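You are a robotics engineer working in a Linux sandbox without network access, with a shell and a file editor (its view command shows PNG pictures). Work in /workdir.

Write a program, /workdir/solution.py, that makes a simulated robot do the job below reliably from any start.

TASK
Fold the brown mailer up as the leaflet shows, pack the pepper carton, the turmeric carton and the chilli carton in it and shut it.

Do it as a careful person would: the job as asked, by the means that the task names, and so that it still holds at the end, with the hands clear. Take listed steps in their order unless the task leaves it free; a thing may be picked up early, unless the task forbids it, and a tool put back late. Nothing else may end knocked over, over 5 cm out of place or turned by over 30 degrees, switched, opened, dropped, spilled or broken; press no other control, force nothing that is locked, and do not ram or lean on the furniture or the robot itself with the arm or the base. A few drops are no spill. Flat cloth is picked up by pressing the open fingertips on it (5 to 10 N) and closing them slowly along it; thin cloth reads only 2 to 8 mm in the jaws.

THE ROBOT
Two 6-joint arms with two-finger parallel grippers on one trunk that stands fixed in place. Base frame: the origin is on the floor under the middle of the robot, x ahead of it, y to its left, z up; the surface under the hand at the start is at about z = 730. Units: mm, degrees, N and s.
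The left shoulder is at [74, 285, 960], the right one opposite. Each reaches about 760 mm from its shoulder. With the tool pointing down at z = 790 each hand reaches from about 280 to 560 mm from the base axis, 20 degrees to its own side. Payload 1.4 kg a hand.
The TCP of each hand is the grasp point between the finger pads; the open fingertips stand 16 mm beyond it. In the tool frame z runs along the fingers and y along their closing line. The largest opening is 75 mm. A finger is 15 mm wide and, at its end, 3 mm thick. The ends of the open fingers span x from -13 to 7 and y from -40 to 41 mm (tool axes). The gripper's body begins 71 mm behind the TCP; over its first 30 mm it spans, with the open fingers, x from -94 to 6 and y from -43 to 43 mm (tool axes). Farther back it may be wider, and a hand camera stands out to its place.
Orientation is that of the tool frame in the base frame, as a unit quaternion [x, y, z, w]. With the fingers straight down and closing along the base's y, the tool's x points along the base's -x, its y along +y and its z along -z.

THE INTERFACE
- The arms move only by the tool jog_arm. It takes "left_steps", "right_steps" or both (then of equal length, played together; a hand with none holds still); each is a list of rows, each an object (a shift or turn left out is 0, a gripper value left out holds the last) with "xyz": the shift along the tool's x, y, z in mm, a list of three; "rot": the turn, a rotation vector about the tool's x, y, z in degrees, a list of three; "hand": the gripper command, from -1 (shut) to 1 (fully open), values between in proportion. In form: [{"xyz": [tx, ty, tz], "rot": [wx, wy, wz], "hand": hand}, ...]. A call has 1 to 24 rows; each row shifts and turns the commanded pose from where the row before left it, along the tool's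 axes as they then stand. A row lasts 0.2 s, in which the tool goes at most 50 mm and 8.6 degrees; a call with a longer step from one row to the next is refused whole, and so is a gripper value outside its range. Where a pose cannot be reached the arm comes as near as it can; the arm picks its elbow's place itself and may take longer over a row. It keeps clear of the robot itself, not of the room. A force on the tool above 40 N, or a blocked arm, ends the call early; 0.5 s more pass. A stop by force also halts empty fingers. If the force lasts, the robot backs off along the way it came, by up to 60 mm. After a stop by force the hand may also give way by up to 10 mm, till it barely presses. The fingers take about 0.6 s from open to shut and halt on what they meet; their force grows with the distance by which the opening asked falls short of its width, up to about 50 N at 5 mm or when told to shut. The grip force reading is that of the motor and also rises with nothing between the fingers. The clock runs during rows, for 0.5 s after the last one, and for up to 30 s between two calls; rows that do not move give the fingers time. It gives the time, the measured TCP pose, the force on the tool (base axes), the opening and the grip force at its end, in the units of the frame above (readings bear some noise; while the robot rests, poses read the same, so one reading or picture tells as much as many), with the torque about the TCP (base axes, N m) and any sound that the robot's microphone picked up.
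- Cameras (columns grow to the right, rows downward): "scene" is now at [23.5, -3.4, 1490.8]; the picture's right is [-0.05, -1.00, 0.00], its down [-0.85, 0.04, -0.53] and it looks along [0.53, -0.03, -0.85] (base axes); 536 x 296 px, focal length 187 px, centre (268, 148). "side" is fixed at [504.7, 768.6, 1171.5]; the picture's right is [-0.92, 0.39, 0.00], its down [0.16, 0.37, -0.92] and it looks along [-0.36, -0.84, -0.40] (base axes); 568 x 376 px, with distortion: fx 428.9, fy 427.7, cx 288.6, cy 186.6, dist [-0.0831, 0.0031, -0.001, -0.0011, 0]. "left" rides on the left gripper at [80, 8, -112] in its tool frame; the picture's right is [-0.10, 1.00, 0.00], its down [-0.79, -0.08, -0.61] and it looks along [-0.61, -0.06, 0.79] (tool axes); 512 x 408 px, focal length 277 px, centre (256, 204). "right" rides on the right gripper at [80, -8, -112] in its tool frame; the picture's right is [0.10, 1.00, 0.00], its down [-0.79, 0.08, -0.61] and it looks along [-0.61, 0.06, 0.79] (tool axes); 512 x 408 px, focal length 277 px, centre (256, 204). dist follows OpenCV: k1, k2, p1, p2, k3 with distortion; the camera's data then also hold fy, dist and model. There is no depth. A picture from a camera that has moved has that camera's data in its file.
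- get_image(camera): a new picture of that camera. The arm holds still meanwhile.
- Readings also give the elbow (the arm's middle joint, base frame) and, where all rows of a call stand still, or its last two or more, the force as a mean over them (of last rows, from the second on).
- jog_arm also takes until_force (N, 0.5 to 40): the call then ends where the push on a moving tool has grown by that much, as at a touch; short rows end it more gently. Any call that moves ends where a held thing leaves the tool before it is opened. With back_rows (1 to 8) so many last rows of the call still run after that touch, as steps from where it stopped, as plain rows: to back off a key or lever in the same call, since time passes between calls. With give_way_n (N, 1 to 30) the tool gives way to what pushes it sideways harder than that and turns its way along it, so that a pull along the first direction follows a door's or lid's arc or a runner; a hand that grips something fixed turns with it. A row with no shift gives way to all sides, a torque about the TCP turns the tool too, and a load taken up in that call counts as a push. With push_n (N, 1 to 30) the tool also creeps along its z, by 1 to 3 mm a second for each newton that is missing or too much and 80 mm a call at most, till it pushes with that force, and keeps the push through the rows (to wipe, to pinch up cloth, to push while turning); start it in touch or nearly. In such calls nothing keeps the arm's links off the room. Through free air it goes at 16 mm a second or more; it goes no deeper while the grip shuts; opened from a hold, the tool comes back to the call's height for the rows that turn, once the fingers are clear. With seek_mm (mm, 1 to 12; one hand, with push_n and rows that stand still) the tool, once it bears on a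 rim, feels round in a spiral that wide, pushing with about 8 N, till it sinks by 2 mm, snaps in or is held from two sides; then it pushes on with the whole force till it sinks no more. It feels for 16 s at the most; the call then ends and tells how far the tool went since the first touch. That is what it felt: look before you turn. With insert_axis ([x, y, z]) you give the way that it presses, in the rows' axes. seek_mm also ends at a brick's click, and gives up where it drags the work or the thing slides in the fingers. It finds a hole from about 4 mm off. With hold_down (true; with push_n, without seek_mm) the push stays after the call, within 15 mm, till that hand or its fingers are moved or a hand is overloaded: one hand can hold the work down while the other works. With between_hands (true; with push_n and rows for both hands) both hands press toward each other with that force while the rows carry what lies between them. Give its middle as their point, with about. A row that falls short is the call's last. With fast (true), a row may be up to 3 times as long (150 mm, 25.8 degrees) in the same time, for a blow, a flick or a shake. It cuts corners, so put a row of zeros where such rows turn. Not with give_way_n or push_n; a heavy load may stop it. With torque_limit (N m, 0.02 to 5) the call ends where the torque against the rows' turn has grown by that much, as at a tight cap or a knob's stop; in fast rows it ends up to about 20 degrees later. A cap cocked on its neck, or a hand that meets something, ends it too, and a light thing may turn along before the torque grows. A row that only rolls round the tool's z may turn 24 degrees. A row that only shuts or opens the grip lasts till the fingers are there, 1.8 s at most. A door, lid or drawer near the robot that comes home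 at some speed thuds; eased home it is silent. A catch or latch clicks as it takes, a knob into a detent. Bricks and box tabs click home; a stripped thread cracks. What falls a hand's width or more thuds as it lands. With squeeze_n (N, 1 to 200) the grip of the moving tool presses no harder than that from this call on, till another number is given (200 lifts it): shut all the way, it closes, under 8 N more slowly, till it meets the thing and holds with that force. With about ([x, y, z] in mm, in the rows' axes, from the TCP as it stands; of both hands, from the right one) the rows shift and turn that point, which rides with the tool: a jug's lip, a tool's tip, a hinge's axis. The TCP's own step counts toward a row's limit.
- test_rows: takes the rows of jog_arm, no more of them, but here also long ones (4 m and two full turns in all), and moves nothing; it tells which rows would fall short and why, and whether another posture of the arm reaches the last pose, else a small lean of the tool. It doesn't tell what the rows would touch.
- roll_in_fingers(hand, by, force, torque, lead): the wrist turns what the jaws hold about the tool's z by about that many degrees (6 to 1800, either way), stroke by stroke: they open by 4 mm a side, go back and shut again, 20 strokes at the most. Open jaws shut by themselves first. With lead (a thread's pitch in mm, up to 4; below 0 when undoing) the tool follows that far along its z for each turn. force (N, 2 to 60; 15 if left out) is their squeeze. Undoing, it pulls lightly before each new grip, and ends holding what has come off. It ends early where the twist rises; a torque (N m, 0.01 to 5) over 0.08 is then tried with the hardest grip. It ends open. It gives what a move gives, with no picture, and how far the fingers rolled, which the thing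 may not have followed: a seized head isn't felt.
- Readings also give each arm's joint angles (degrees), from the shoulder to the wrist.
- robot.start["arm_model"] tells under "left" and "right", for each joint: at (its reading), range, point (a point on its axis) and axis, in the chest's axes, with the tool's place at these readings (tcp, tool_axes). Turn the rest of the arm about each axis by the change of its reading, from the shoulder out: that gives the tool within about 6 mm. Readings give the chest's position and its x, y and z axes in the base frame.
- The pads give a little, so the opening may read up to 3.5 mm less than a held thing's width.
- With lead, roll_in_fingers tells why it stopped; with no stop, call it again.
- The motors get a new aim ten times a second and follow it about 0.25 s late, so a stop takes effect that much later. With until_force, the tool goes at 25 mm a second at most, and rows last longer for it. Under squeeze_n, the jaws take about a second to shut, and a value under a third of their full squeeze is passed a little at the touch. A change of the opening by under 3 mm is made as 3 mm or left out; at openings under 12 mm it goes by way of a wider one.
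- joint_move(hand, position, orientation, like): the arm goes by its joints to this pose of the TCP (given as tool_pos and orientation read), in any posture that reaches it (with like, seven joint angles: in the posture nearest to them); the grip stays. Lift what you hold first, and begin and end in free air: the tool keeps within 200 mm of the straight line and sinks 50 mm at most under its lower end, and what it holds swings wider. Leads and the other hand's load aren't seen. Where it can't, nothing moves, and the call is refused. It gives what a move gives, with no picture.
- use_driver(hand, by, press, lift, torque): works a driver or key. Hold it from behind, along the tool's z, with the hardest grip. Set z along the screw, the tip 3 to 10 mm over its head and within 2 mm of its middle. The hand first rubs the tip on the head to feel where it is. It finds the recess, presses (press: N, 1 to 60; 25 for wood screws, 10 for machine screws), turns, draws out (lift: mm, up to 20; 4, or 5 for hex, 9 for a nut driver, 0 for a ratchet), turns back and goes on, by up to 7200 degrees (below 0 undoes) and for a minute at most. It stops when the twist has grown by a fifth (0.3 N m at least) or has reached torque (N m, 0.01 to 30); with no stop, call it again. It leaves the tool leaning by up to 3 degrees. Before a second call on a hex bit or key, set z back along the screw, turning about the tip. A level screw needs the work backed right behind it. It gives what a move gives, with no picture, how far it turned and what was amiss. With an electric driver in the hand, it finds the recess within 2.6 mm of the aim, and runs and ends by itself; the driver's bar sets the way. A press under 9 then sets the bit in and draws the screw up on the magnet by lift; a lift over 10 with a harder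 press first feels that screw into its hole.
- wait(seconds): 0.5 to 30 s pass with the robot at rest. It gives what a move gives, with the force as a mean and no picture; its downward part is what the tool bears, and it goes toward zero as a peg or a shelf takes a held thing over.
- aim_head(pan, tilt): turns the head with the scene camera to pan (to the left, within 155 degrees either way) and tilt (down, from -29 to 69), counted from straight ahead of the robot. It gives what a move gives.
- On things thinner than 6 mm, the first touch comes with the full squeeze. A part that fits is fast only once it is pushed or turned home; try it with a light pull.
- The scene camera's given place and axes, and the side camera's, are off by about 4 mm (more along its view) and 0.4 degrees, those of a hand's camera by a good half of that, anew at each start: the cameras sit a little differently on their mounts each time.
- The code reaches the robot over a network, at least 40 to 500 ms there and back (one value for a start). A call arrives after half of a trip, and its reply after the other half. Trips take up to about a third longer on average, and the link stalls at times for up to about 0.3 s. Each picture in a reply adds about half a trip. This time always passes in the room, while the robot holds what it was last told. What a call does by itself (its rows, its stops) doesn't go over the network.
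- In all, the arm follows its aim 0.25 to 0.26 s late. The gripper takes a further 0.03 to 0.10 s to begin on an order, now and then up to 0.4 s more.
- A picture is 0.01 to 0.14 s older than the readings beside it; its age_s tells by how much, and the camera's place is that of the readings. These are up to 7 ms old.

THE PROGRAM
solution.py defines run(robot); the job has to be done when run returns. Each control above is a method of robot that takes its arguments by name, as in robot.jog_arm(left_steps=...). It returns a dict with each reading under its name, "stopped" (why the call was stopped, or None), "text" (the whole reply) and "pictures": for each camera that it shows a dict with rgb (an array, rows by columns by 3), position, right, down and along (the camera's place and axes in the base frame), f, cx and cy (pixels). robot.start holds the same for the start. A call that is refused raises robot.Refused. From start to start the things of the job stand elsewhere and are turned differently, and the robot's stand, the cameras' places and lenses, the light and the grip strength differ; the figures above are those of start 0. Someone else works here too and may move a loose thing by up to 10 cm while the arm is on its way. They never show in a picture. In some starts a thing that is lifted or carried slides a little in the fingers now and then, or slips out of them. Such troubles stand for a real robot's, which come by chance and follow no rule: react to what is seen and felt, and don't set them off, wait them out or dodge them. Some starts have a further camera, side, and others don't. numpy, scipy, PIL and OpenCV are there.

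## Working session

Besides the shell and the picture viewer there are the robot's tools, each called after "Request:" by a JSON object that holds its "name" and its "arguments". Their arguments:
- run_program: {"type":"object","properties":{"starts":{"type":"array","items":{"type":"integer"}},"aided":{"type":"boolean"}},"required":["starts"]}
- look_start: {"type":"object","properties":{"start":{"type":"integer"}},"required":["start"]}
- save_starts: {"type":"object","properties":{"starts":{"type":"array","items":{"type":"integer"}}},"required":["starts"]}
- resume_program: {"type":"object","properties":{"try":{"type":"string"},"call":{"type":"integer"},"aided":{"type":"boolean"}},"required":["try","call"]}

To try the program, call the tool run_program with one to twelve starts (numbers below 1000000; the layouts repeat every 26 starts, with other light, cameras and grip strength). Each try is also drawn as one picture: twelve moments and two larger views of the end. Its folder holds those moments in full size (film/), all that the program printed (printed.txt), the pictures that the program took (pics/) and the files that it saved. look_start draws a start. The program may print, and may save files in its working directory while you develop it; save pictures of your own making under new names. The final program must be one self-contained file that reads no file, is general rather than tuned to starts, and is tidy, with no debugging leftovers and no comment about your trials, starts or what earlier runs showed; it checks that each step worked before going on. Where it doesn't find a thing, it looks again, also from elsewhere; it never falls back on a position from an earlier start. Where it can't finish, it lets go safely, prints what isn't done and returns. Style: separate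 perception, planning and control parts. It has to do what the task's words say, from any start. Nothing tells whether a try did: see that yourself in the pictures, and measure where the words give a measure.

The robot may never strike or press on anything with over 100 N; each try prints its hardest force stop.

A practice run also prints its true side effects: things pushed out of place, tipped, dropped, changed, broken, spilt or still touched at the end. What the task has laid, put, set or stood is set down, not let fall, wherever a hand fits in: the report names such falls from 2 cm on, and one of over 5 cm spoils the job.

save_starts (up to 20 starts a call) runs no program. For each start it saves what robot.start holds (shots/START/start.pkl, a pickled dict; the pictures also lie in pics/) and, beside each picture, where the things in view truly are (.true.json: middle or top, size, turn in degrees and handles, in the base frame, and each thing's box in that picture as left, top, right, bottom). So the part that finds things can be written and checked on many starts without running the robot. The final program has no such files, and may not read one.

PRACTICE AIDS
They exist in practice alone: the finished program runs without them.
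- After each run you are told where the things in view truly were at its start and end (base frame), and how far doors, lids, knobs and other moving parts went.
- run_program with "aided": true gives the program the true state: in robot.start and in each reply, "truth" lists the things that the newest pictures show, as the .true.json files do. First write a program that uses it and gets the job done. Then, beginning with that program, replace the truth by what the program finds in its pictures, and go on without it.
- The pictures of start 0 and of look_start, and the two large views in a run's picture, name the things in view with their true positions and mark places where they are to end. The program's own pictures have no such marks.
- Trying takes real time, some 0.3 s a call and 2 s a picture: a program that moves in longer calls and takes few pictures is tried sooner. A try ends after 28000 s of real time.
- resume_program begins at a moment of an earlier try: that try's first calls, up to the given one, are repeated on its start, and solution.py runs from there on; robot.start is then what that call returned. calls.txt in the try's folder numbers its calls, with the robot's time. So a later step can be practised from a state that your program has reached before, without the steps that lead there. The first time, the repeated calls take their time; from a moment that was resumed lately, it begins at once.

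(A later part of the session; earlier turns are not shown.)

```bash
cd /workdir && cat src/arms.py src/stage.py
```

```text
RIGHT, LEFT = 1, -1
TIP = np.array([0.0, 0.0, 16.0])


class Trouble(Exception):
    """A step that cannot be carried on as planned."""


class NoWay(Trouble):
    """A place to which a hand finds no way."""


class Failure(Exception):
    """A step that did not work for all its tries."""


@dataclass
class Aim:
    """Where a point of the hand shall be, how the hand is turned and opened, and how hard it pushes there."""
    point: np.ndarray
    R: np.ndarray
    tip: np.ndarray = field(default_factory=TIP.copy)
    force: np.ndarray = field(default_factory=lambda: np.zeros(3))
    opening: float = 0.0

    def pose(self):
        return pose(self.R, self.point - self.R @ self.tip)

    def moved(self, shift):
        return replace(self, point=self.point + shift, force=np.zeros(3))

    def backed(self, way):
        return self.moved(-way * self.R[:, 2])

    def opened(self, opening):
        return replace(self, opening=float(opening))

    def towards(self, goal, t):
        mix = lambda a, b: a + (b - a) * t
        return Aim(mix(self.point, goal.point), self.R @ from_rotvec(t * rotvec(self.R.T @ goal.R)),
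                   mix(self.tip, goal.tip), mix(self.force, goal.force), mix(self.opening, goal.opening))


class Arm:
    """One arm: its geometry as calibrated, and what it was last told."""
    STIFFNESS = np.array([280.0, 280.0, 280.0, 22.0, 20.0, 15.0])
    USUAL = np.array([10.0, 40.0, 95.0, 35.0, 75.0, 0.0])

    def __init__(self, side, start):
        self.side = side
        self.name = 'right' if side == RIGHT else 'left'
        self.kin = Kinematics(start['arm_model'][self.name], np.array(start['chest position']))
        self.shape = ArmShape(self.kin, side)
        along, right = unit([-0.61, 0.061 * side, 0.792]), unit([0.1 * side, 1, 0])
        self.eye_design = pose(np.column_stack([right, np.cross(along, right), along]), [80, -8 * side, -111.5])
        self.set_errors(np.zeros(24))
        self.read(start)
        self.sent_opening = self.width
        self.forget()

    def set_errors(self, errors):
        """Six numbers each: the foot's pose, the joints' offsets, how these change with the angle, and the camera's seat."""
        self.errors = errors
        foot, self.zeros, self.slopes, seat = errors.reshape(4, 6)
        self.mount = nudge(self.kin.base, foot)
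        self.eye = self.eye_design @ nudge(np.zeros(3), seat)

    def recalibrate(self, errors):
        """Takes a new calibration; the hand stays where it is, so its aim changes."""
        q = self.solve(replace(self.aim, force=np.zeros(3)))
        self.set_errors(errors)
        T = self.pose_at(q)
        self.aim = replace(self.aim, point=apply(T, self.aim.tip), R=T[:3, :3])

    def swing(self, q):
        return np.sin(np.radians(q - self.USUAL))

    def offsets(self, q):
        return self.zeros + self.slopes * self.swing(q)

    def read(self, reply):
        n = self.name
        self.reading = pose(Rot.from_quat(reply[n + '_orientation']).as_matrix(), reply[n + '_tool_pos'])
        self.width = reply[n + '_gripper_width']
        self.force = np.array(reply.get(n + '_mean force', reply[n + '_contact_force']))

    def forget(self):
        """Take the measured pose for the commanded one."""
        self.command = self.reading.copy()
        self.rest_at(self.joints(), self.sent_opening)

    def rest_at(self, q, opening):
        T = self.pose_at(q)
        self.aim = Aim(apply(T, TIP), T[:3, :3], opening=opening)

    def joints(self):
        return self.kin.ik(self.reading)

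    def pose_at(self, q):
        return self.mount @ self.kin.fk(q + self.offsets(q))

    def where(self, tip=None):
        """Where a point of the hand is by the readings."""
        return apply(self.pose_at(self.joints()), self.aim.tip if tip is None else tip)

    def solve(self, aim):
        """The joint command for an aim, its push included."""
        q = self.kin.ik(inv(self.mount) @ aim.pose())
        if aim.force.any():
            q = q + np.degrees(self.kin.torques(q, apply(inv(self.mount), aim.point), aim.force) / self.STIFFNESS)
        return q - self.offsets(q - self.offsets(q))

    def margin(self, aim):
        return self.kin.margin(self.solve(aim))

    def nearest(self, aim):
        """The aim, with the hand leaned about its point as little as the joints need."""
        if self.margin(aim) > 1.5:
            return aim
        leaned = lambda turn: replace(aim, R=from_rotvec(turn) @ aim.R)
        turn, _ = climb(lambda turn: min(self.margin(leaned(turn)), 2) - 0.2 * np.linalg.norm(turn), np.zeros(3), [4, 4, 4])
        return leaned(turn) if np.linalg.norm(turn) < 11 else aim

    def solids(self, q, opening):
        return self.shape.solids(q + self.offsets(q), opening, self.mount)


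class Driver:
    """Turns aims and joint paths into the robot's rows."""
    ROWS, ROW_MM, ROW_DEG = 24, 48.0, 8.3

    def __init__(self, robot):
        self.robot = robot
        self.arms = {side: Arm(side, robot.start) for side in (RIGHT, LEFT)}
        self.heard = ''

    def note(self, reply):
        for arm in self.arms.values():
            arm.read(reply)
        self.reply = reply
        self.heard += str(reply.get('heard') or '')

    def sounds(self):
        """What was heard since this was last asked."""
        heard, self.heard = self.heard, ''
        return heard

    def move(self, ways, speed=60.0, rest=0):
        """Each hand goes through its aims on straight lines; the hands pass aims of the same number together."""
        ways = {s: [self.arms[s].nearest(aim) for aim in (w if isinstance(w, list) else [w])] for s, w in ways.items()}
        count = max(map(len, ways.values()))
        ways = {s: [self.arms[s].aim] + w + w[-1:] * (count - len(w)) for s, w in ways.items()}
        paths = {s: [] for s in ways}
        for k in range(count):
            rows = max(self.rows_between(w[k], w[k + 1], speed) for w in ways.values())
            for s, w in ways.items():
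                for t in np.arange(1, rows + 1) / rows:
                    aim = w[k].towards(w[k + 1], t)
                    q = self.arms[s].solve(aim)
                    if self.arms[s].kin.margin(q) < 0:
                        raise NoWay(f'the {self.arms[s].name} hand does not reach {aim.point.round()}')
                    paths[s].append((q, aim.opening))
        self.play(paths, rest)
        for s, w in ways.items():
            self.arms[s].aim = w[-1]

    @staticmethod
    def rows_between(a, b, speed):
        way = np.linalg.norm(b.point - a.point) + np.linalg.norm(b.force - a.force) + abs(b.opening - a.opening) / 3
        return max(1, int(np.ceil(max(way / (0.2 * speed), np.linalg.norm(rotvec(a.R.T @ b.R)) / 6.0) - 1e-6)))

    def play(self, paths, rest=0):
        """Runs lists of (joint angles, opening), one entry a row or more where the step is too long."""
        count = max(map(len, paths.values())) + rest
        paths = {s: p + p[-1:] * (count - len(p)) for s, p in paths.items()}
        rows = {s: [] for s in paths}
        for k in range(count):
            poses = {s: self.arms[s].kin.fk(p[k][0]) for s, p in paths.items()}
            steps = {s: inv(self.arms[s].command) @ T for s, T in poses.items()}
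            parts = 1 + int(max(self.haste(D, paths[s][max(k - 1, 0)][0], paths[s][k][0]) for s, D in steps.items()))
            for s, D in steps.items():
                rows[s] += self.split(self.arms[s], D, parts, paths[s][k][1], paths[s][-1][1])
                self.arms[s].command = poses[s]
        total = len(next(iter(rows.values())))
        size = int(np.ceil(total / np.ceil(total / self.ROWS)))
        for k in range(0, total, size):
            self.note(self.robot.jog_arm(**{self.arms[s].name + '_steps': r[k:k + size] for s, r in rows.items()}))
            hitch = self.reply['stopped'] or next((key for key in self.reply if 'out of reach' in key), None)
            if hitch:
                for s in rows:
                    self.arms[s].sent_opening = self.arms[s].width
                    self.arms[s].forget()
                raise (Trouble if self.reply['stopped'] else NoWay)(hitch)

    def haste(self, step, before, after):
        """How many rows a step is worth; an elbow that is almost straight has to go slowly."""
        elbow = 5 * abs(after[2] - before[2]) / max(min(before[2], after[2]), 20)
        return max(np.linalg.norm(step[:3, 3]) / self.ROW_MM, np.linalg.norm(rotvec(step[:3, :3])) / self.ROW_DEG, elbow)

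    @staticmethod
    def split(arm, D, parts, opening, last_opening):
        turn = rotvec(D[:3, :3]) / parts
        rows = [{'xyz': (from_rotvec(turn * k).T @ D[:3, 3] / parts).round(4).tolist(), 'rot': turn.round(5).tolist()}
                for k in range(parts)]
        change = abs(opening - arm.sent_opening)
        if change >= 3 or (change > 0.5 and opening == last_opening):
            rows[0]['hand'] = float(np.clip(opening / 37.5 - 1, -1, 1))
            arm.sent_opening = opening
        return rows

    def wait(self, seconds):
        self.note(self.robot.wait(seconds=seconds))


def way_between(first, last, count):
    """Poses along a straight, evenly turning way over the board."""
    turn = wrap(heading(last) - heading(first))
    return [pose(rot(Z, turn * t) @ first[:3, :3], first[:3, 3] + (last - first)[:3, 3] * t) for t in np.linspace(0, 1, count)]


class Stager:
    """Picks places on the board, and how the hands stand there so that they keep clear of things and of the robot."""
    TIPS = 6
    BEST_PLACE, OVERHANG = np.array([382.0, 4.0]), 16.0
    SLOTS = [(-42, -48.5), (5, -3), (47, 43)]
    LANES = np.array([(u, v, 0) for u in range(100, 201, 20) for v in range(110, 191, 20)]
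                     + [(s * u, v, 0) for s in (-1, 1) for u in range(190, 271, 20) for v in range(-45, 26, 14)])

    def __init__(self, arms, world):
        self.arms, self.world = arms, world

    def room(self, side, aim, things):
        """The least clearance of an arm at an aim, its joints' limits included."""
        arm = self.arms[side]
        q = arm.solve(replace(aim, force=np.zeros(3)))
        margin = arm.kin.margin(q)
        if margin < -10:
            return 1.5 * margin
        solids = arm.solids(q, aim.opening)
        beads, sizes = solids.beads()
        each = solids.distances(things).min(1, initial=99)
        each[:self.TIPS] += 5
        floor = (self.world.headroom(beads) - sizes)[solids.owner >= self.TIPS].min() + 4
        return min(1.5 * margin, floor, (TRUNK.distances(beads) - sizes).min() - 8, each.min())

    def gap(self, aims):
        """How far the arms are apart at these aims."""
        right, left = (self.arms[side].solids(self.arms[side].solve(aims[side]), aims[side].opening) for side in (RIGHT, LEFT))
        beads, sizes = left.beads()
        return (right.distances(beads) - sizes).min()

    def work_place(self, at_edge=False):
        """Where the mailer faces the robot; at the edge, the right corner of its flat front wall overhangs the board."""
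        board, corner = self.world.board, apply(level(0, 0, -90, 0), [70, -87, 0])
        spots = np.mgrid[-400:401, slice(1) if at_edge else slice(-9, 28, 3), :1].reshape(3, -1).T - (BOARD[1] / 2 + self.OVERHANG) * Y
        spots = (apply(board, spots) - corner)[:, :2]
        return level(*spots[np.argmin((spots - self.BEST_PLACE) ** 2 @ [3, 1])], -90, BOARD_Z + 1)

    def taken_ground(self, goal):
        """Points on the board that the blank passes on its way to a goal, or the fingers as they slide under it there."""
        points = [self.world.card(frame) for frame in way_between(self.world.mailer, goal, 9)] + [apply(goal, self.LANES)]
        points.append(apply(self.work_place(), self.LANES[self.LANES[:, 1] < 100]))
        return cKDTree(np.concatenate(points)[:, :2])

    def in_the_way(self, goal):
        ground = self.taken_ground(goal)
        return [name for name, T in self.world.cartons.items() if ground.query(apply(T, CARTON_TOP)[:, :2])[0].min() < 14]

    def nearer_hand(self, name):
        return min(self.arms, key=lambda side: np.linalg.norm(self.arms[side].kin.base - self.world.cartons[name][:3, 3]))

    def free_spot(self, side, name, ground=None):
        """A place on the board to which a carton can be drawn straight, and where the hand can take it however it lies."""
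        start, base = self.world.cartons[name][:2, 3], self.arms[side].kin.base[:2]
        spots = np.mgrid[200:720:10, -460:461:10].reshape(2, -1).T.astype(float)
        others = [apply(T, CARTON_TOP) for other, T in self.world.cartons.items() if other != name]
        things = cKDTree(np.concatenate([self.world.card()] + others)[:, :2])
        lines = start + (spots - start)[:, None] * np.linspace(0.1, 1, 10)[:, None]
        length = np.linalg.norm(spots - start, axis=1)
        needs = [self.world.board_margin(spots) - 42, length - 30, things.query(lines)[0].min(1) - min(42, things.query(start)[0] - 4)]
        if ground:
            needs.append(ground.query(spots)[0] - 60)
        wishes = [spots[:, 0] - 320, 515 - np.linalg.norm(spots - base, axis=1), things.query(spots)[0] - 70]
        score = 10 * np.minimum(needs, 0).sum(0) + np.minimum(np.min(wishes, 0), 25) * (0.3 if ground else 1) - 0.06 * length
        return spots[np.argmax(score)]

    def facing(self, side, point):
        """A frame on the board whose v points away from an arm's foot."""
        out = point[:2] - self.arms[side].kin.base[:2]
        return level(*point[:2], np.degrees(np.arctan2(out[1], out[0])) - 90, BOARD_Z)

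    def carton_pull(self, side, name, goal):
        """A fingertip on a carton's top, where it lies and at its goal."""
        first, things = self.world.cartons[name][:2, 3], self.world.obstacles(but=name)

        def finger(point, lean, camera):
            aim = Hand(self.facing(side, point), side, lean, camera, LOWEST)(0, 0, CARTON[2])
            room = min(self.room(side, way, things) for way in (aim.moved(-8 * Z), aim.opened(60).backed(55)))
            return min(room, 14) - 0.05 * np.hypot(*lean) - 0.02 * abs(camera + 90), aim

        leans = [(u, v) for u in (0, -25, 25) for v in range(-60, 41, 10)]
        ends = first, goal + unit(goal - first) * (12 + 0.06 * np.linalg.norm(goal - first))
        pairs = [[max((finger(end, lean, camera) for lean in leans), key=lambda f: f[0]) for end in ends] for camera in (-90, -30, -150, 10)]
        return [aim for _, aim in max(pairs, key=lambda pair: min(pair[0][0], pair[1][0]))]

    def carton_hold(self, side, frame, lean, opening):
        return Hand(frame, side, lean=(0, -lean), camera=-90, opening=opening)(0, -3, 0)

    def carton_grip(self, side, name):
        """How far the hand leans, and its aim, to take a carton across its width; None where there is no room for it."""
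        things, options = self.world.obstacles(but=name), []
        for lean in (22, 27, 32, 37):
            for half in (0, 180):
                aim = self.carton_hold(side, self.world.cartons[name] @ pose(rot(Z, half)), lean, 66)
                room = min(self.room(side, aim.moved(z * Z), things) for z in (0, 45))
                options.append((min(room, 12) - 0.1 * abs(lean - 34), lean, aim))
        room, *grip = max(options, key=lambda option: option[0])
        return grip if room > 4 else None

    def held_carton(self, aim, lean):
        """The pose of a carton in a hand at an aim."""
        return aim.pose() @ inv(self.carton_hold(RIGHT, np.eye(4), lean, 0).pose())

    def carton_place(self, side, lean, nudge=0.0):
        """Aims over the first free slot, down in it and at its end. Near a wall the carton is tilted."""
        packed = [apply(inv(self.world.mailer), T[:3, 3])[0] for name, T in self.world.cartons.items() if self.world.in_box(name)]
        down, home = max(self.SLOTS, key=lambda slot: min([abs(slot[1] - u) for u in packed] + [30]))

        def hold(u, lift):
            tilt = np.clip((abs(u) - 32) * 0.75, 0, 14)
            frame = self.world.mailer @ pose(rot(Y, -np.sign(u) * tilt), [u, 6, 9.5 + lift + tilt / 3])
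            return self.carton_hold(side, frame, lean, 30)

        return hold(down + nudge, 72), hold(down + nudge, 1.5), hold(home, 0)

    def drag(self, goal):
        """The way of the blank in one stroke towards a goal, and of the two fingertips that press on it."""
        first, turn = self.world.mailer, wrap(heading(goal) - heading(self.world.mailer))
        pivot = pose(p=[0, 60, 0])
        strokes = int(np.ceil(abs(turn) / 50 + 1e-6))
        frames = [F @ inv(pivot) for F in way_between(first @ pivot, goal @ pivot, 6 * strokes + 1)[:7]]
        across = frames[3][1, :3]
        ring = 12 * np.array([(np.cos(a), np.sin(a), 0) for a in np.arange(8) * np.pi / 4])
        things, options = self.world.obstacles(), []
        for v, half, left, camera in product((0, 30, 60, 100, 140), (110, 90, 70), (0, 25, 50), (-70, -40)):
            spots = {s: v * Y + (left - s * half) * across for s in self.arms}
            if any((panel_at(spot + ring) < 0).any() for spot in spots.values()):
                continue
            ways = {s: [Hand(level(*apply(F, spot)[:2], -90, BOARD_Z + 1), s, (7, -6), camera, LOWEST)(0, 0, 1) for F in frames]
                    for s, spot in spots.items()}
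            ends = [{s: way[k] for s, way in ways.items()} for k in (0, -1)]
            room = [min(self.room(s, aim, things), self.world.board_margin(aim.point) - 14) for end in ends for s, aim in end.items()]
            room += [self.gap(end) - 18 for end in ends]
            options.append((min(*room, 12) + 0.06 * half - 0.01 * (v + left) - 0.002 * camera, ways))
        return frames[-1], max(options, key=lambda option: option[0])[1]

    def viewpoint(self, side, frame, spot, lean, camera, distance):
        """An aim at which a spot of a frame lies in the clear upper part of a hand's picture."""
        return Hand(frame, side, lean, camera, np.array([80, -8, -112]) + distance * unit([-0.36, 0.03, 0.93]), 75)(*spot)

    def aside(self, side):
        """A hand out of the head's view of the board."""
        return Hand(level(300, 0, -90, BOARD_Z), side, lean=(10, -10), opening=75)(430, -20, 240)

    def at_rest(self, side):
        """A hand beside the mailer, out of the other's way."""
        return Hand(level(*self.world.mailer[:2, 3], -90, BOARD_Z), side, lean=(20, -10), camera=-60, opening=75)(190, -30, 130)
```

```bash
cd /workdir && cat src/track.py src/main.py
```

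```text
CREASES = [name for name in PANELS if name != 'base']
NUMBER = {name: k for k, name in enumerate(PANELS)}


def lineage(name):
    return [] if name == 'base' else lineage(PANELS[name][0]) + [name]


class Edges:
    """Short straight pieces of the mailer's cut edges and creases, and of the board's rim."""
    SAMPLES = 8
    BOARD = len(PANELS)

    def __init__(self):
        rows = []
        for k, (parent, _, _, outline) in enumerate(PANELS.values()):
            for points in self.pieces(outline, 22):
                along = unit(points[-1] - points[0])
                beside = set(panel_at(points.mean(0) + np.outer([-1, 1], np.cross(along, Z))).tolist()) - {k}
                if beside <= {-1, NUMBER.get(parent)}:
                    rows.append((points, k, max(beside, default=-1)))
        corners = np.array([[1, 1, 0], [-1, 1, 0], [-1, -1, 0], [1, -1, 0]]) * [*BOARD / 2, 0]
        rows += [(points, self.BOARD, -1) for points in self.pieces(corners, 45)]
        self.points, self.panel, self.mate = map(np.array, zip(*rows))
        self.moved_by = np.array([[crease in lineage(name) for crease in CREASES] for name in [*PANELS, 'base']])[self.panel]

    def pieces(self, outline, longest):
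        for a, b in zip(outline, np.roll(outline, -1, 0)):
            count = int(np.ceil(np.linalg.norm(b - a) / longest))
            if np.linalg.norm(b - a) > 8:
                t = (np.arange(count * self.SAMPLES) + 0.5) / (count * self.SAMPLES)
                yield from (a + (b - a) * t[:, None]).reshape(count, -1, 3)


EDGES = Edges()


def covered(points, eye, frames, exempt=lambda panel: False):
    """Which points lie behind a panel of the mailer."""
    hidden = np.zeros(points.shape[:-1], bool)
    way = np.linalg.norm(points - eye, axis=-1)
    for k, T in enumerate(frames):
        p, e = (points - T[:3, 3]) @ T[:3, :3], (eye - T[:3, 3]) @ T[:3, :3]
        t = p[..., 2] / (p[..., 2] - e[2] + 1e-9)
        hidden |= (t * way > 1.5) & (t < 1) & (panel_at(p + t[..., None] * (e - p)) == k) & np.logical_not(exempt(k))
    return hidden


class Sighting:
    """The pieces of edge that a picture should show, and how strongly it shows an edge at each offset across them."""
    PAD = 9

    def __init__(self, picture, mailer, board, angles, reach, wanted=True):
        self.picture, eye = picture, picture.camera[:3, 3]
        self.frames = np.array([mailer @ F for F in panel_frames(angles).values()] + [board])
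        self.reach, index = reach, np.flatnonzero(np.broadcast_to(wanted, len(EDGES.panel)))
        frames, flat = self.frames[EDGES.panel[index]], EDGES.points[index].copy()
        local_eye = np.einsum('nji,nj->ni', frames[:, :3, :3], eye - frames[:, :3, 3])
        on_board, crease = EDGES.panel[index] == EDGES.BOARD, EDGES.mate[index] >= 0
        side_seen = ((local_eye - flat[:, 0]) * np.cross(flat[:, -1] - flat[:, 0], Z)).sum(1) > 0
        flat[..., 2] = np.select([crease, on_board & side_seen], [0.8 * np.sign(local_eye[:, 2]), -BOARD_THICKNESS])[:, None]
        points = flat @ frames[:, :3, :3].transpose(0, 2, 1) + frames[:, None, :3, 3]
        pixels, depth = picture.project(points)
        own = lambda k: ((EDGES.panel[index] == k) | (EDGES.mate[index] == k))[:, None]
        shown = (picture.sample(picture.free, pixels) > 0.99) & (depth > 30) & ~covered(points, eye, self.frames[:-1], own)
        run = pixels[:, -1] - pixels[:, 0]
        length = np.linalg.norm(run, axis=1)
        keep = (shown.sum(1) >= 5) & (length > 2.5) & (depth.min(1) > 30)
        self.index, self.points, self.on_board = index[keep], points[keep].mean(1), on_board[keep]
        if not keep.any():
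            return
        self.pixels, shown, frames = pixels[keep].mean(1), shown[keep], frames[keep]
        self.normals = run[keep] @ [[0, 1], [-1, 0]] / length[keep, None]
        local = apply(inv(picture.camera), self.points)
        slant = (self.normals * local[:, :2]).sum(1) / local[:, 2]
        self.gradient = np.column_stack([self.normals, -slant]) * picture.f / local[:, 2:] @ picture.camera[:3, :3].T
        fold = np.array([0.0] + [angles[name] for name in CREASES] + [0.0])[EDGES.panel[self.index]]
        self.band = crease[keep] & (np.abs(fold) < 25) & (local_eye[keep, 2] > 0)
        in_plane = np.linalg.norm(np.cross(self.gradient, frames[:, :3, 2]), axis=1)
        self.step = np.where(self.band, np.clip(in_plane, 0.6, 2.5), 1.0)
        self.weight = np.minimum(1, length[keep] * shown.mean(1) / 10) * np.where(self.on_board, 0.5, 1)
        offsets = np.arange(-reach - self.PAD, reach + self.PAD + 1)[:, None, None] * (self.step[:, None] * self.normals)
        grid = pixels[keep][:, None] + offsets.transpose(1, 0, 2)[:, :, None]
        free = picture.sample(picture.free, grid) * shown[:, None]
        profile = (picture.sample(picture.tones, grid) * free[..., None]).sum(2) / (free.sum(2)[..., None] + 1e-6)
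        self.table = self.respond(profile, free.sum(2) > 3.5)

    def respond(self, profile, known):
        """Cut edges and folds show as a step or a thin dark line, flat creases as a dark band."""
        span = lambda data, a, b: sum(np.roll(data, -t, 1) for t in range(a, b + 1)) / (b - a + 1)
        light = profile[..., 0]
        step = (span(profile, 1, 2) - span(profile, -2, -1)) / STEP_SCALE
        line = (np.minimum(span(light, 2, 3), span(light, -3, -2)) - light) / LINE_SCALE
        band = ((span(light, 4, 6) + span(light, -6, -4)) / 2 - span(light, -1, 1)
                - 0.3 * np.abs(span(light, 4, 6) - span(light, -6, -4))) / BAND_SCALE
        power = np.where(self.band[:, None], np.maximum(band, 0) ** 2, (step ** 2).sum(2) + np.maximum(line, 0) ** 2)
        strength = np.log1p(power) * (np.where(self.band[:, None], span(known * 1.0, -6, 6), span(known * 1.0, -3, 3)) > 0.99)
        return np.tanh(np.maximum(strength - span(strength, -5, 5), 0) / PEAK_SCALE)[:, self.PAD:-self.PAD]

    def peaks(self):
        """The offset (pixels) and strength of the likeliest edge across each piece."""
        ticks = np.arange(-self.reach, self.reach + 1)
        best = (self.table * np.exp(-0.5 * (ticks / self.reach) ** 2)).argmax(1)
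        near = self.table ** 2 * (np.abs(ticks - ticks[best, None]) <= 2)
        return (near @ ticks) / (near.sum(1) + 1e-9) * self.step, self.table[np.arange(len(best)), best]

    def support(self):
        """How well each piece is borne out close to its expected place."""
        return self.table[:, self.reach - 1:self.reach + 2].max(1)


LINE_SCALE, BAND_SCALE, PEAK_SCALE = 0.025, 0.02, 0.8


def twists(T):
    """Columns of (turn, shift) for a degree about, and a millimetre along, each axis of a frame."""
    turns = T[:3, :3] * np.pi / 180
    return np.block([[turns, np.zeros((3, 3))], [np.cross(T[:3, 3], turns.T).T, T[:3, :3]]])


def hinge_twist(T, point, axis):
    turn = T[:3, :3] @ axis * np.pi / 180
    return np.r_[turn, np.cross(apply(T, point), turn)]


def joined(sightings, part):
    """One array for the pieces of all pictures."""
    return np.concatenate([part(seen) for seen in sightings] or [[]])


class Tracker:
    """Keeps the mailer's pose, its fold angles and the arms' calibration in step with the pictures (a Kalman filter).

    The state ends with what holds for one look only: how the mailer rocks, and how each hand wobbles."""
    MAILER, BOARD, FOLDS = slice(0, 3), slice(3, 6), slice(6, 22)
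    ARM, KEPT, ROCK = {RIGHT: slice(22, 46), LEFT: slice(46, 70)}, slice(0, 70), slice(70, 73)
    LEVEL, UPRIGHT = [3, 4, 2], [0, 1, 5]
    ARM_SPREAD = [0.7] * 3 + [7, 7, 3] + [1.2, 1.5, 1.5, 2.2, 2.2, 2.5] + [0.5, 1.2, 1.2, 1.2, 1.2, 0.7] + [0.3] * 3 + [1.5, 1.5, 2.5]
    ROCK_SPREAD, WOBBLE_SPREAD = [0.7, 0.7, 0.7], [0.25] * 3 + [0.8] * 3
    FINGERTIPS = np.array([[6.3, -39.5, 16.0], [6.3, 39.5, 16.0]])
    UNSURE, BORNE_OUT = 3.0, 0.6

    def __init__(self, arms, world):
        self.arms, self.world = arms, world
        self.cov = np.diag(np.r_[[5, 5, 1.5], [6, 6, 0.7], [0.3] * 16, self.ARM_SPREAD * 2] ** 2)
        self.random = np.random.default_rng(0)
        self.pictures, self.fits = [], dict.fromkeys(arms, 0)

    def loosen(self, shift=0.0, turn=0.0, **folds):
        """The mailer may have moved, and these creases turned, by about so much."""
        more = np.zeros(len(self.cov))
        more[self.MAILER] = np.square([shift, shift, turn])
        more[self.FOLDS] = np.maximum(np.square([folds.get(name, 0.0) for name in CREASES]) - np.diag(self.cov)[self.FOLDS], 0)
        self.cov += np.diag(more)

    def settle(self, **folds):
        """These creases are known to be at these angles."""
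        self.world.angles.update(folds)
        rows = [self.FOLDS.start + CREASES.index(name) for name in folds]
        self.cov[rows] = self.cov[:, rows] = 0
        self.cov[rows, rows] = 1

    def doubts(self):
        return dict(zip(CREASES, np.sqrt(np.diag(self.cov)[self.FOLDS])))

    def knows_arms(self, closely=False):
        """Whether both arms have been seen in a first few postures, or in many."""
        return min(self.fits.values()) >= (8 if closely else 2)

    def wobble(self, picture):
        first = self.ROCK.stop + 6 * self.pictures.index(picture)
        return slice(first, first + 6)

    def gather(self):
        w, x = self.world, np.zeros(self.ROCK.stop + 6 * len(self.pictures))
        x[self.MAILER], x[self.BOARD] = ([*T[:2, 3], heading(T)] for T in (w.mailer, w.board))
        x[self.FOLDS] = [w.angles[name] for name in CREASES]
        for side, arm in self.arms.items():
            x[self.ARM[side]] = arm.errors
        return x

    def adopt(self, x):
        w = self.world
        w.mailer, w.board = level(*x[self.MAILER], BOARD_Z + 1), level(*x[self.BOARD], BOARD_Z)
        w.angles.update(zip(CREASES, x[self.FOLDS]))
        for side, arm in self.arms.items():
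            arm.recalibrate(x[self.ARM[side]].copy())
        self.place_cameras(x)

    def place_cameras(self, x):
        for side, arm in self.arms.items():
            arm.set_errors(x[self.ARM[side]])
        for picture in self.pictures:
            if picture.arm:
                picture.follow_arm(x[self.wobble(picture)])

    def sight(self, x, reach, wanted=True):
        """The edges as they would lie in the pictures if the state were x."""
        self.place_cameras(x)
        mailer = level(*x[self.MAILER], BOARD_Z + 1) @ nudge(np.zeros(3), np.insert(x[self.ROCK], [2, 2, 2], 0))
        model = mailer, level(*x[self.BOARD], BOARD_Z), dict(zip(CREASES, x[self.FOLDS]))
        return [seen for picture in self.pictures if len((seen := Sighting(picture, *model, reach, wanted)).index)]

    def slopes(self, seen):
        """By how many pixels each piece moves across itself for each part of the state."""
        lever, picture = np.column_stack([np.cross(seen.points, seen.gradient), seen.gradient]), seen.picture
        J, on_mailer = np.zeros((len(lever), self.ROCK.stop + 6 * len(self.pictures))), ~seen.on_board[:, None]
        mailer, board = (twists(pose(np.eye(3), T[:3, 3])) for T in seen.frames[[0, -1]])
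        J[:, self.MAILER] = lever @ mailer[:, self.LEVEL] * on_mailer
        J[:, self.ROCK] = lever @ twists(seen.frames[0])[:, self.UPRIGHT] * on_mailer
        J[:, self.BOARD] = lever @ board[:, self.LEVEL] * ~on_mailer
        hinges = [hinge_twist(seen.frames[NUMBER[name]], *PANELS[name][1:3]) for name in CREASES]
        J[:, self.FOLDS] = lever @ np.transpose(hinges) * EDGES.moved_by[seen.index]
        if arm := picture.arm:
            q = picture.joints
            links = arm.mount @ np.array(arm.kin.frames(q + arm.offsets(q)))
            joints = np.transpose([hinge_twist(*joint) for joint in zip(links, arm.kin.points, arm.kin.axes)])
            parts = [twists(pose(np.eye(3), arm.kin.base)), joints, joints * arm.swing(q), twists(picture.camera)]
            J[:, self.ARM[arm.side]] = -lever @ np.hstack(parts)
            J[:, self.wobble(picture)] = -lever @ twists(picture.tool)
        return J

    def search(self, x, cov, wanted):
        """The likeliest state over a wide range, found by drawing ever closer samples."""
        J = joined(self.sight(x, 2, wanted), lambda seen: self.slopes(seen) / seen.step[:, None])
        if len(J) < 8:
            return x
        spread = np.sqrt(np.percentile(((J @ cov) * J).sum(1), 80))
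        reach = int(np.clip(3 * spread, 6, 70))
        sightings = self.sight(x, reach, wanted)
        table, weight = joined(sightings, lambda seen: seen.table), joined(sightings, lambda seen: seen.weight)
        values, vectors = np.linalg.eigh(cov)
        root = vectors * np.sqrt(np.maximum(values, 0))
        _, sizes, modes = np.linalg.svd(J @ root, full_matrices=False)
        basis = root @ modes[sizes >= min(0.3 * np.sqrt(len(J)), sizes[0])].T
        moves, rows, ticks = np.float32(J @ basis), np.arange(len(J)), np.arange(-reach, reach + 1)

        def scores(z, width):
            soft = (table[:, :, None] * np.exp(-0.5 * ((ticks[:, None] - ticks) / width) ** 2, dtype=np.float32)).max(1)
            soft = np.pad((soft - soft.mean(1, keepdims=True) * (reach > 12)) * weight[:, None], ((0, 0), (1, 1)))
            cells = np.clip(np.float32(z) @ moves.T + reach + 1.5, 0, len(ticks) + 1).astype(np.int32)
            return soft[rows, cells].sum(1) - 0.25 * (z ** 2).sum(1)

        z, width = self.random.normal(size=(6000, basis.shape[1])) * 1.2, max(spread / 4, 1.5)
        whitening = 1 / np.sqrt((moves ** 2).mean(0))
        for _ in range(9):
            best = z[np.argsort(scores(z, width))[-40:]]
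            z = np.repeat(best, 40, 0)
            z += self.random.normal(size=z.shape) * np.minimum(0.7 * width * whitening, 0.6) * (np.arange(len(z)) % 40 > 0)[:, None]
            width = max(0.72 * width, 1.2)
        return x + basis @ best[-1]

    def scan(self, x, crease, unsure):
        """The angle of one crease at which the panels that hang on it are borne out best."""
        k = self.FOLDS.start + CREASES.index(crease)
        others = [n for n, name in enumerate(CREASES) if name in unsure and crease in lineage(name)[:-1]]
        wanted = EDGES.moved_by[:, CREASES.index(crease)] & ~(EDGES.moved_by[:, others].any(1) & (EDGES.mate != NUMBER[crease]))
        wanted &= (EDGES.panel != NUMBER[crease]) | (EDGES.mate < 0)

        def score(angle):
            sightings = self.sight(np.r_[x[:k], angle, x[k + 1:]], 2, wanted)
            surprise = min(0.25 * ((angle - x[k]) / unsure[crease]) ** 2, 2.0)
            return joined(sightings, lambda seen: (seen.support() - 0.3) * seen.weight).sum() - surprise

        return max([x[k], *np.arange(-46, 136, 2.0)], key=score)

    def hunt(self, pictures):
        """Places (x, y, yaw) far around the last one at which the mailer's edges lie best on like edges of the pictures."""
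        world, yaws = self.world, np.arange(-52, 53, 4.0)
        shifts = np.mgrid[-138:139:6, -138:139:6, :1].reshape(3, -1).T
        scores = np.zeros((len(yaws), len(shifts)))
        for picture in pictures:
            maps = picture.edge_maps()
            for row, yaw in zip(scores, yaws):
                seen = Sighting(picture, world.mailer @ pose(rot(Z, yaw)), world.board, world.angles, 1, EDGES.panel < EDGES.BOARD)
                if len(seen.index):
                    pixels = np.clip(picture.project(seen.points + shifts[:, None])[0] + 0.5, 0, np.array(maps.shape[1::-1]) - 1).astype(int)
                    ways = np.rint(np.arctan2(*seen.normals.T[::-1]) / np.pi * maps.shape[2]).astype(int) % maps.shape[2]
                    row += maps[pixels[..., 1], pixels[..., 0], ways] @ seen.weight
        for _ in range(3):
            k, n = np.unravel_index(scores.argmax(), scores.shape)
            yield [*(world.mailer[:3, 3] + shifts[n])[:2], heading(world.mailer) + yaws[k]]
            scores[np.ix_(np.abs(yaws - yaws[k]) < 10, np.linalg.norm(shifts - shifts[n], axis=1) < 20)] = -np.inf

    def fingertips(self, picture):
        """Rows of (slopes, miss in pixels) that tie the camera's seat to the open fingertips in its picture."""
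        rows, seat = [], slice(self.ARM[picture.arm.side].stop - 6, self.ARM[picture.arm.side].stop)
        for tip in apply(picture.tool, self.FINGERTIPS):
            pixel, _ = picture.project(tip)
            grid = pixel + np.dstack(np.meshgrid(np.arange(-12, 12, 0.25), np.arange(-12, 16, 0.25)))
            light = np.exp(picture.sample(picture.tones, grid)[..., 0])
            dark, bright = np.percentile(light[-16:], 20), np.percentile(light[:12], 5)
            finger = light < (dark + bright) / 2
            top = finger.any(1).argmax()
            cap = grid[top:top + 8][finger[top:top + 8]]
            if bright > 2 * dark and finger[top:].any(1).all() and 12 < top < 84 and np.ptp(cap[:, 0]) < 9:
                miss = np.array([cap[:, 0].mean(), cap[0, 1]]) - pixel
                J = np.zeros((2, self.ROCK.stop + 6 * len(self.pictures)))
                moved = [picture.camera @ inv(nudge(np.zeros(3), change)) @ inv(picture.camera) for change in np.eye(6)]
                J[:, seat] = np.transpose([picture.project(apply(T, tip))[0] - pixel for T in moved])
                if miss @ np.linalg.solve(J[:, seat] @ self.cov[seat, seat] @ J[:, seat].T + np.eye(2), miss) < 14:
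                    rows += zip(J, miss)
        return rows

    def refine(self, prior, x, cov, wanted=True):
        """The state and its covariance after pulling each piece to the edge next to it."""
        after = cov
        for reach in (4, 3, 3):
            sightings = self.sight(x, reach, wanted)
            if not sightings:
                break
            miss, strength = joined(sightings, lambda seen: np.transpose(seen.peaks())).T
            noise = 1.0 + (0.8 * joined(sightings, lambda seen: np.linalg.norm(seen.gradient, axis=1))) ** 2
            weight = joined(sightings, lambda seen: seen.weight) * np.maximum(strength - 0.15, 0) / (noise + miss ** 2)
            J = joined(sightings, self.slopes)
            for picture in self.pictures:
                for row, off in self.fingertips(picture) if picture.arm and picture.opening > 73 else ():
                    J, miss, weight = np.vstack([J, row]), np.r_[miss, off], np.r_[weight, 0.5]
            after = np.linalg.solve(np.eye(len(x)) + cov @ (J.T * weight) @ J, cov)
            x = prior + after @ (J.T * weight) @ (miss + J @ (x - prior))
        return x, (after + after.T) / 2

    def fit(self, start):
        """The share of the mailer's edges that the pictures bear out, the state and its covariance, from a first guess."""
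        cov = np.diag(np.r_[np.zeros(self.KEPT.stop), self.ROCK_SPREAD, self.WOBBLE_SPREAD * len(self.pictures)] ** 2)
        cov[self.KEPT, self.KEPT] = self.cov
        unsure = {name: doubt for name, doubt in self.doubts().items() if doubt > self.UNSURE}
        loose = EDGES.moved_by[:, [CREASES.index(name) for name in unsure]].sum(1)
        sure = loose <= (np.isin(EDGES.panel, [NUMBER[name] for name in unsure]) & (EDGES.mate >= 0))
        prior, x = start.copy(), self.search(start, cov, sure)
        if unsure:
            x, _ = self.refine(prior, x, cov, sure)
        for crease in unsure:
            k = self.FOLDS.start + CREASES.index(crease)
            prior[k] = x[k] = self.scan(x, crease, unsure)
        x, cov = self.refine(prior, x, cov)
        self.sightings = self.sight(x, 2)
        weight = joined(self.sightings, lambda seen: seen.weight * ~seen.on_board)
        return joined(self.sightings, Sighting.support) @ weight / (weight.sum() + 3), x, cov[self.KEPT, self.KEPT]

    def update(self, pictures, far=False):
        """Fits the model to pictures, near the last pose or far around it, and keeps a fit that they bear out."""
        self.pictures = pictures
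        before = self.gather()
        starts = [np.r_[place, before[self.MAILER.stop:]] for place in self.hunt(pictures)] if far else [before]
        self.share, x, cov = max(map(self.fit, starts), key=lambda fit: fit[0])
        self.place_cameras(before)
        if self.share < self.BORNE_OUT:
            return False
        for side, arm in self.arms.items():
            self.fits[side] += any(picture.arm is arm for picture in pictures)
        self.cov = cov
        self.adopt(x)
        return True


def run(robot):
    job = Job(robot)
    try:
        job.work()
    except (Failure, Trouble, robot.Refused) as failure:
        print(f'Not done: {failure}, and the steps after it.')
        job.give_up()
```

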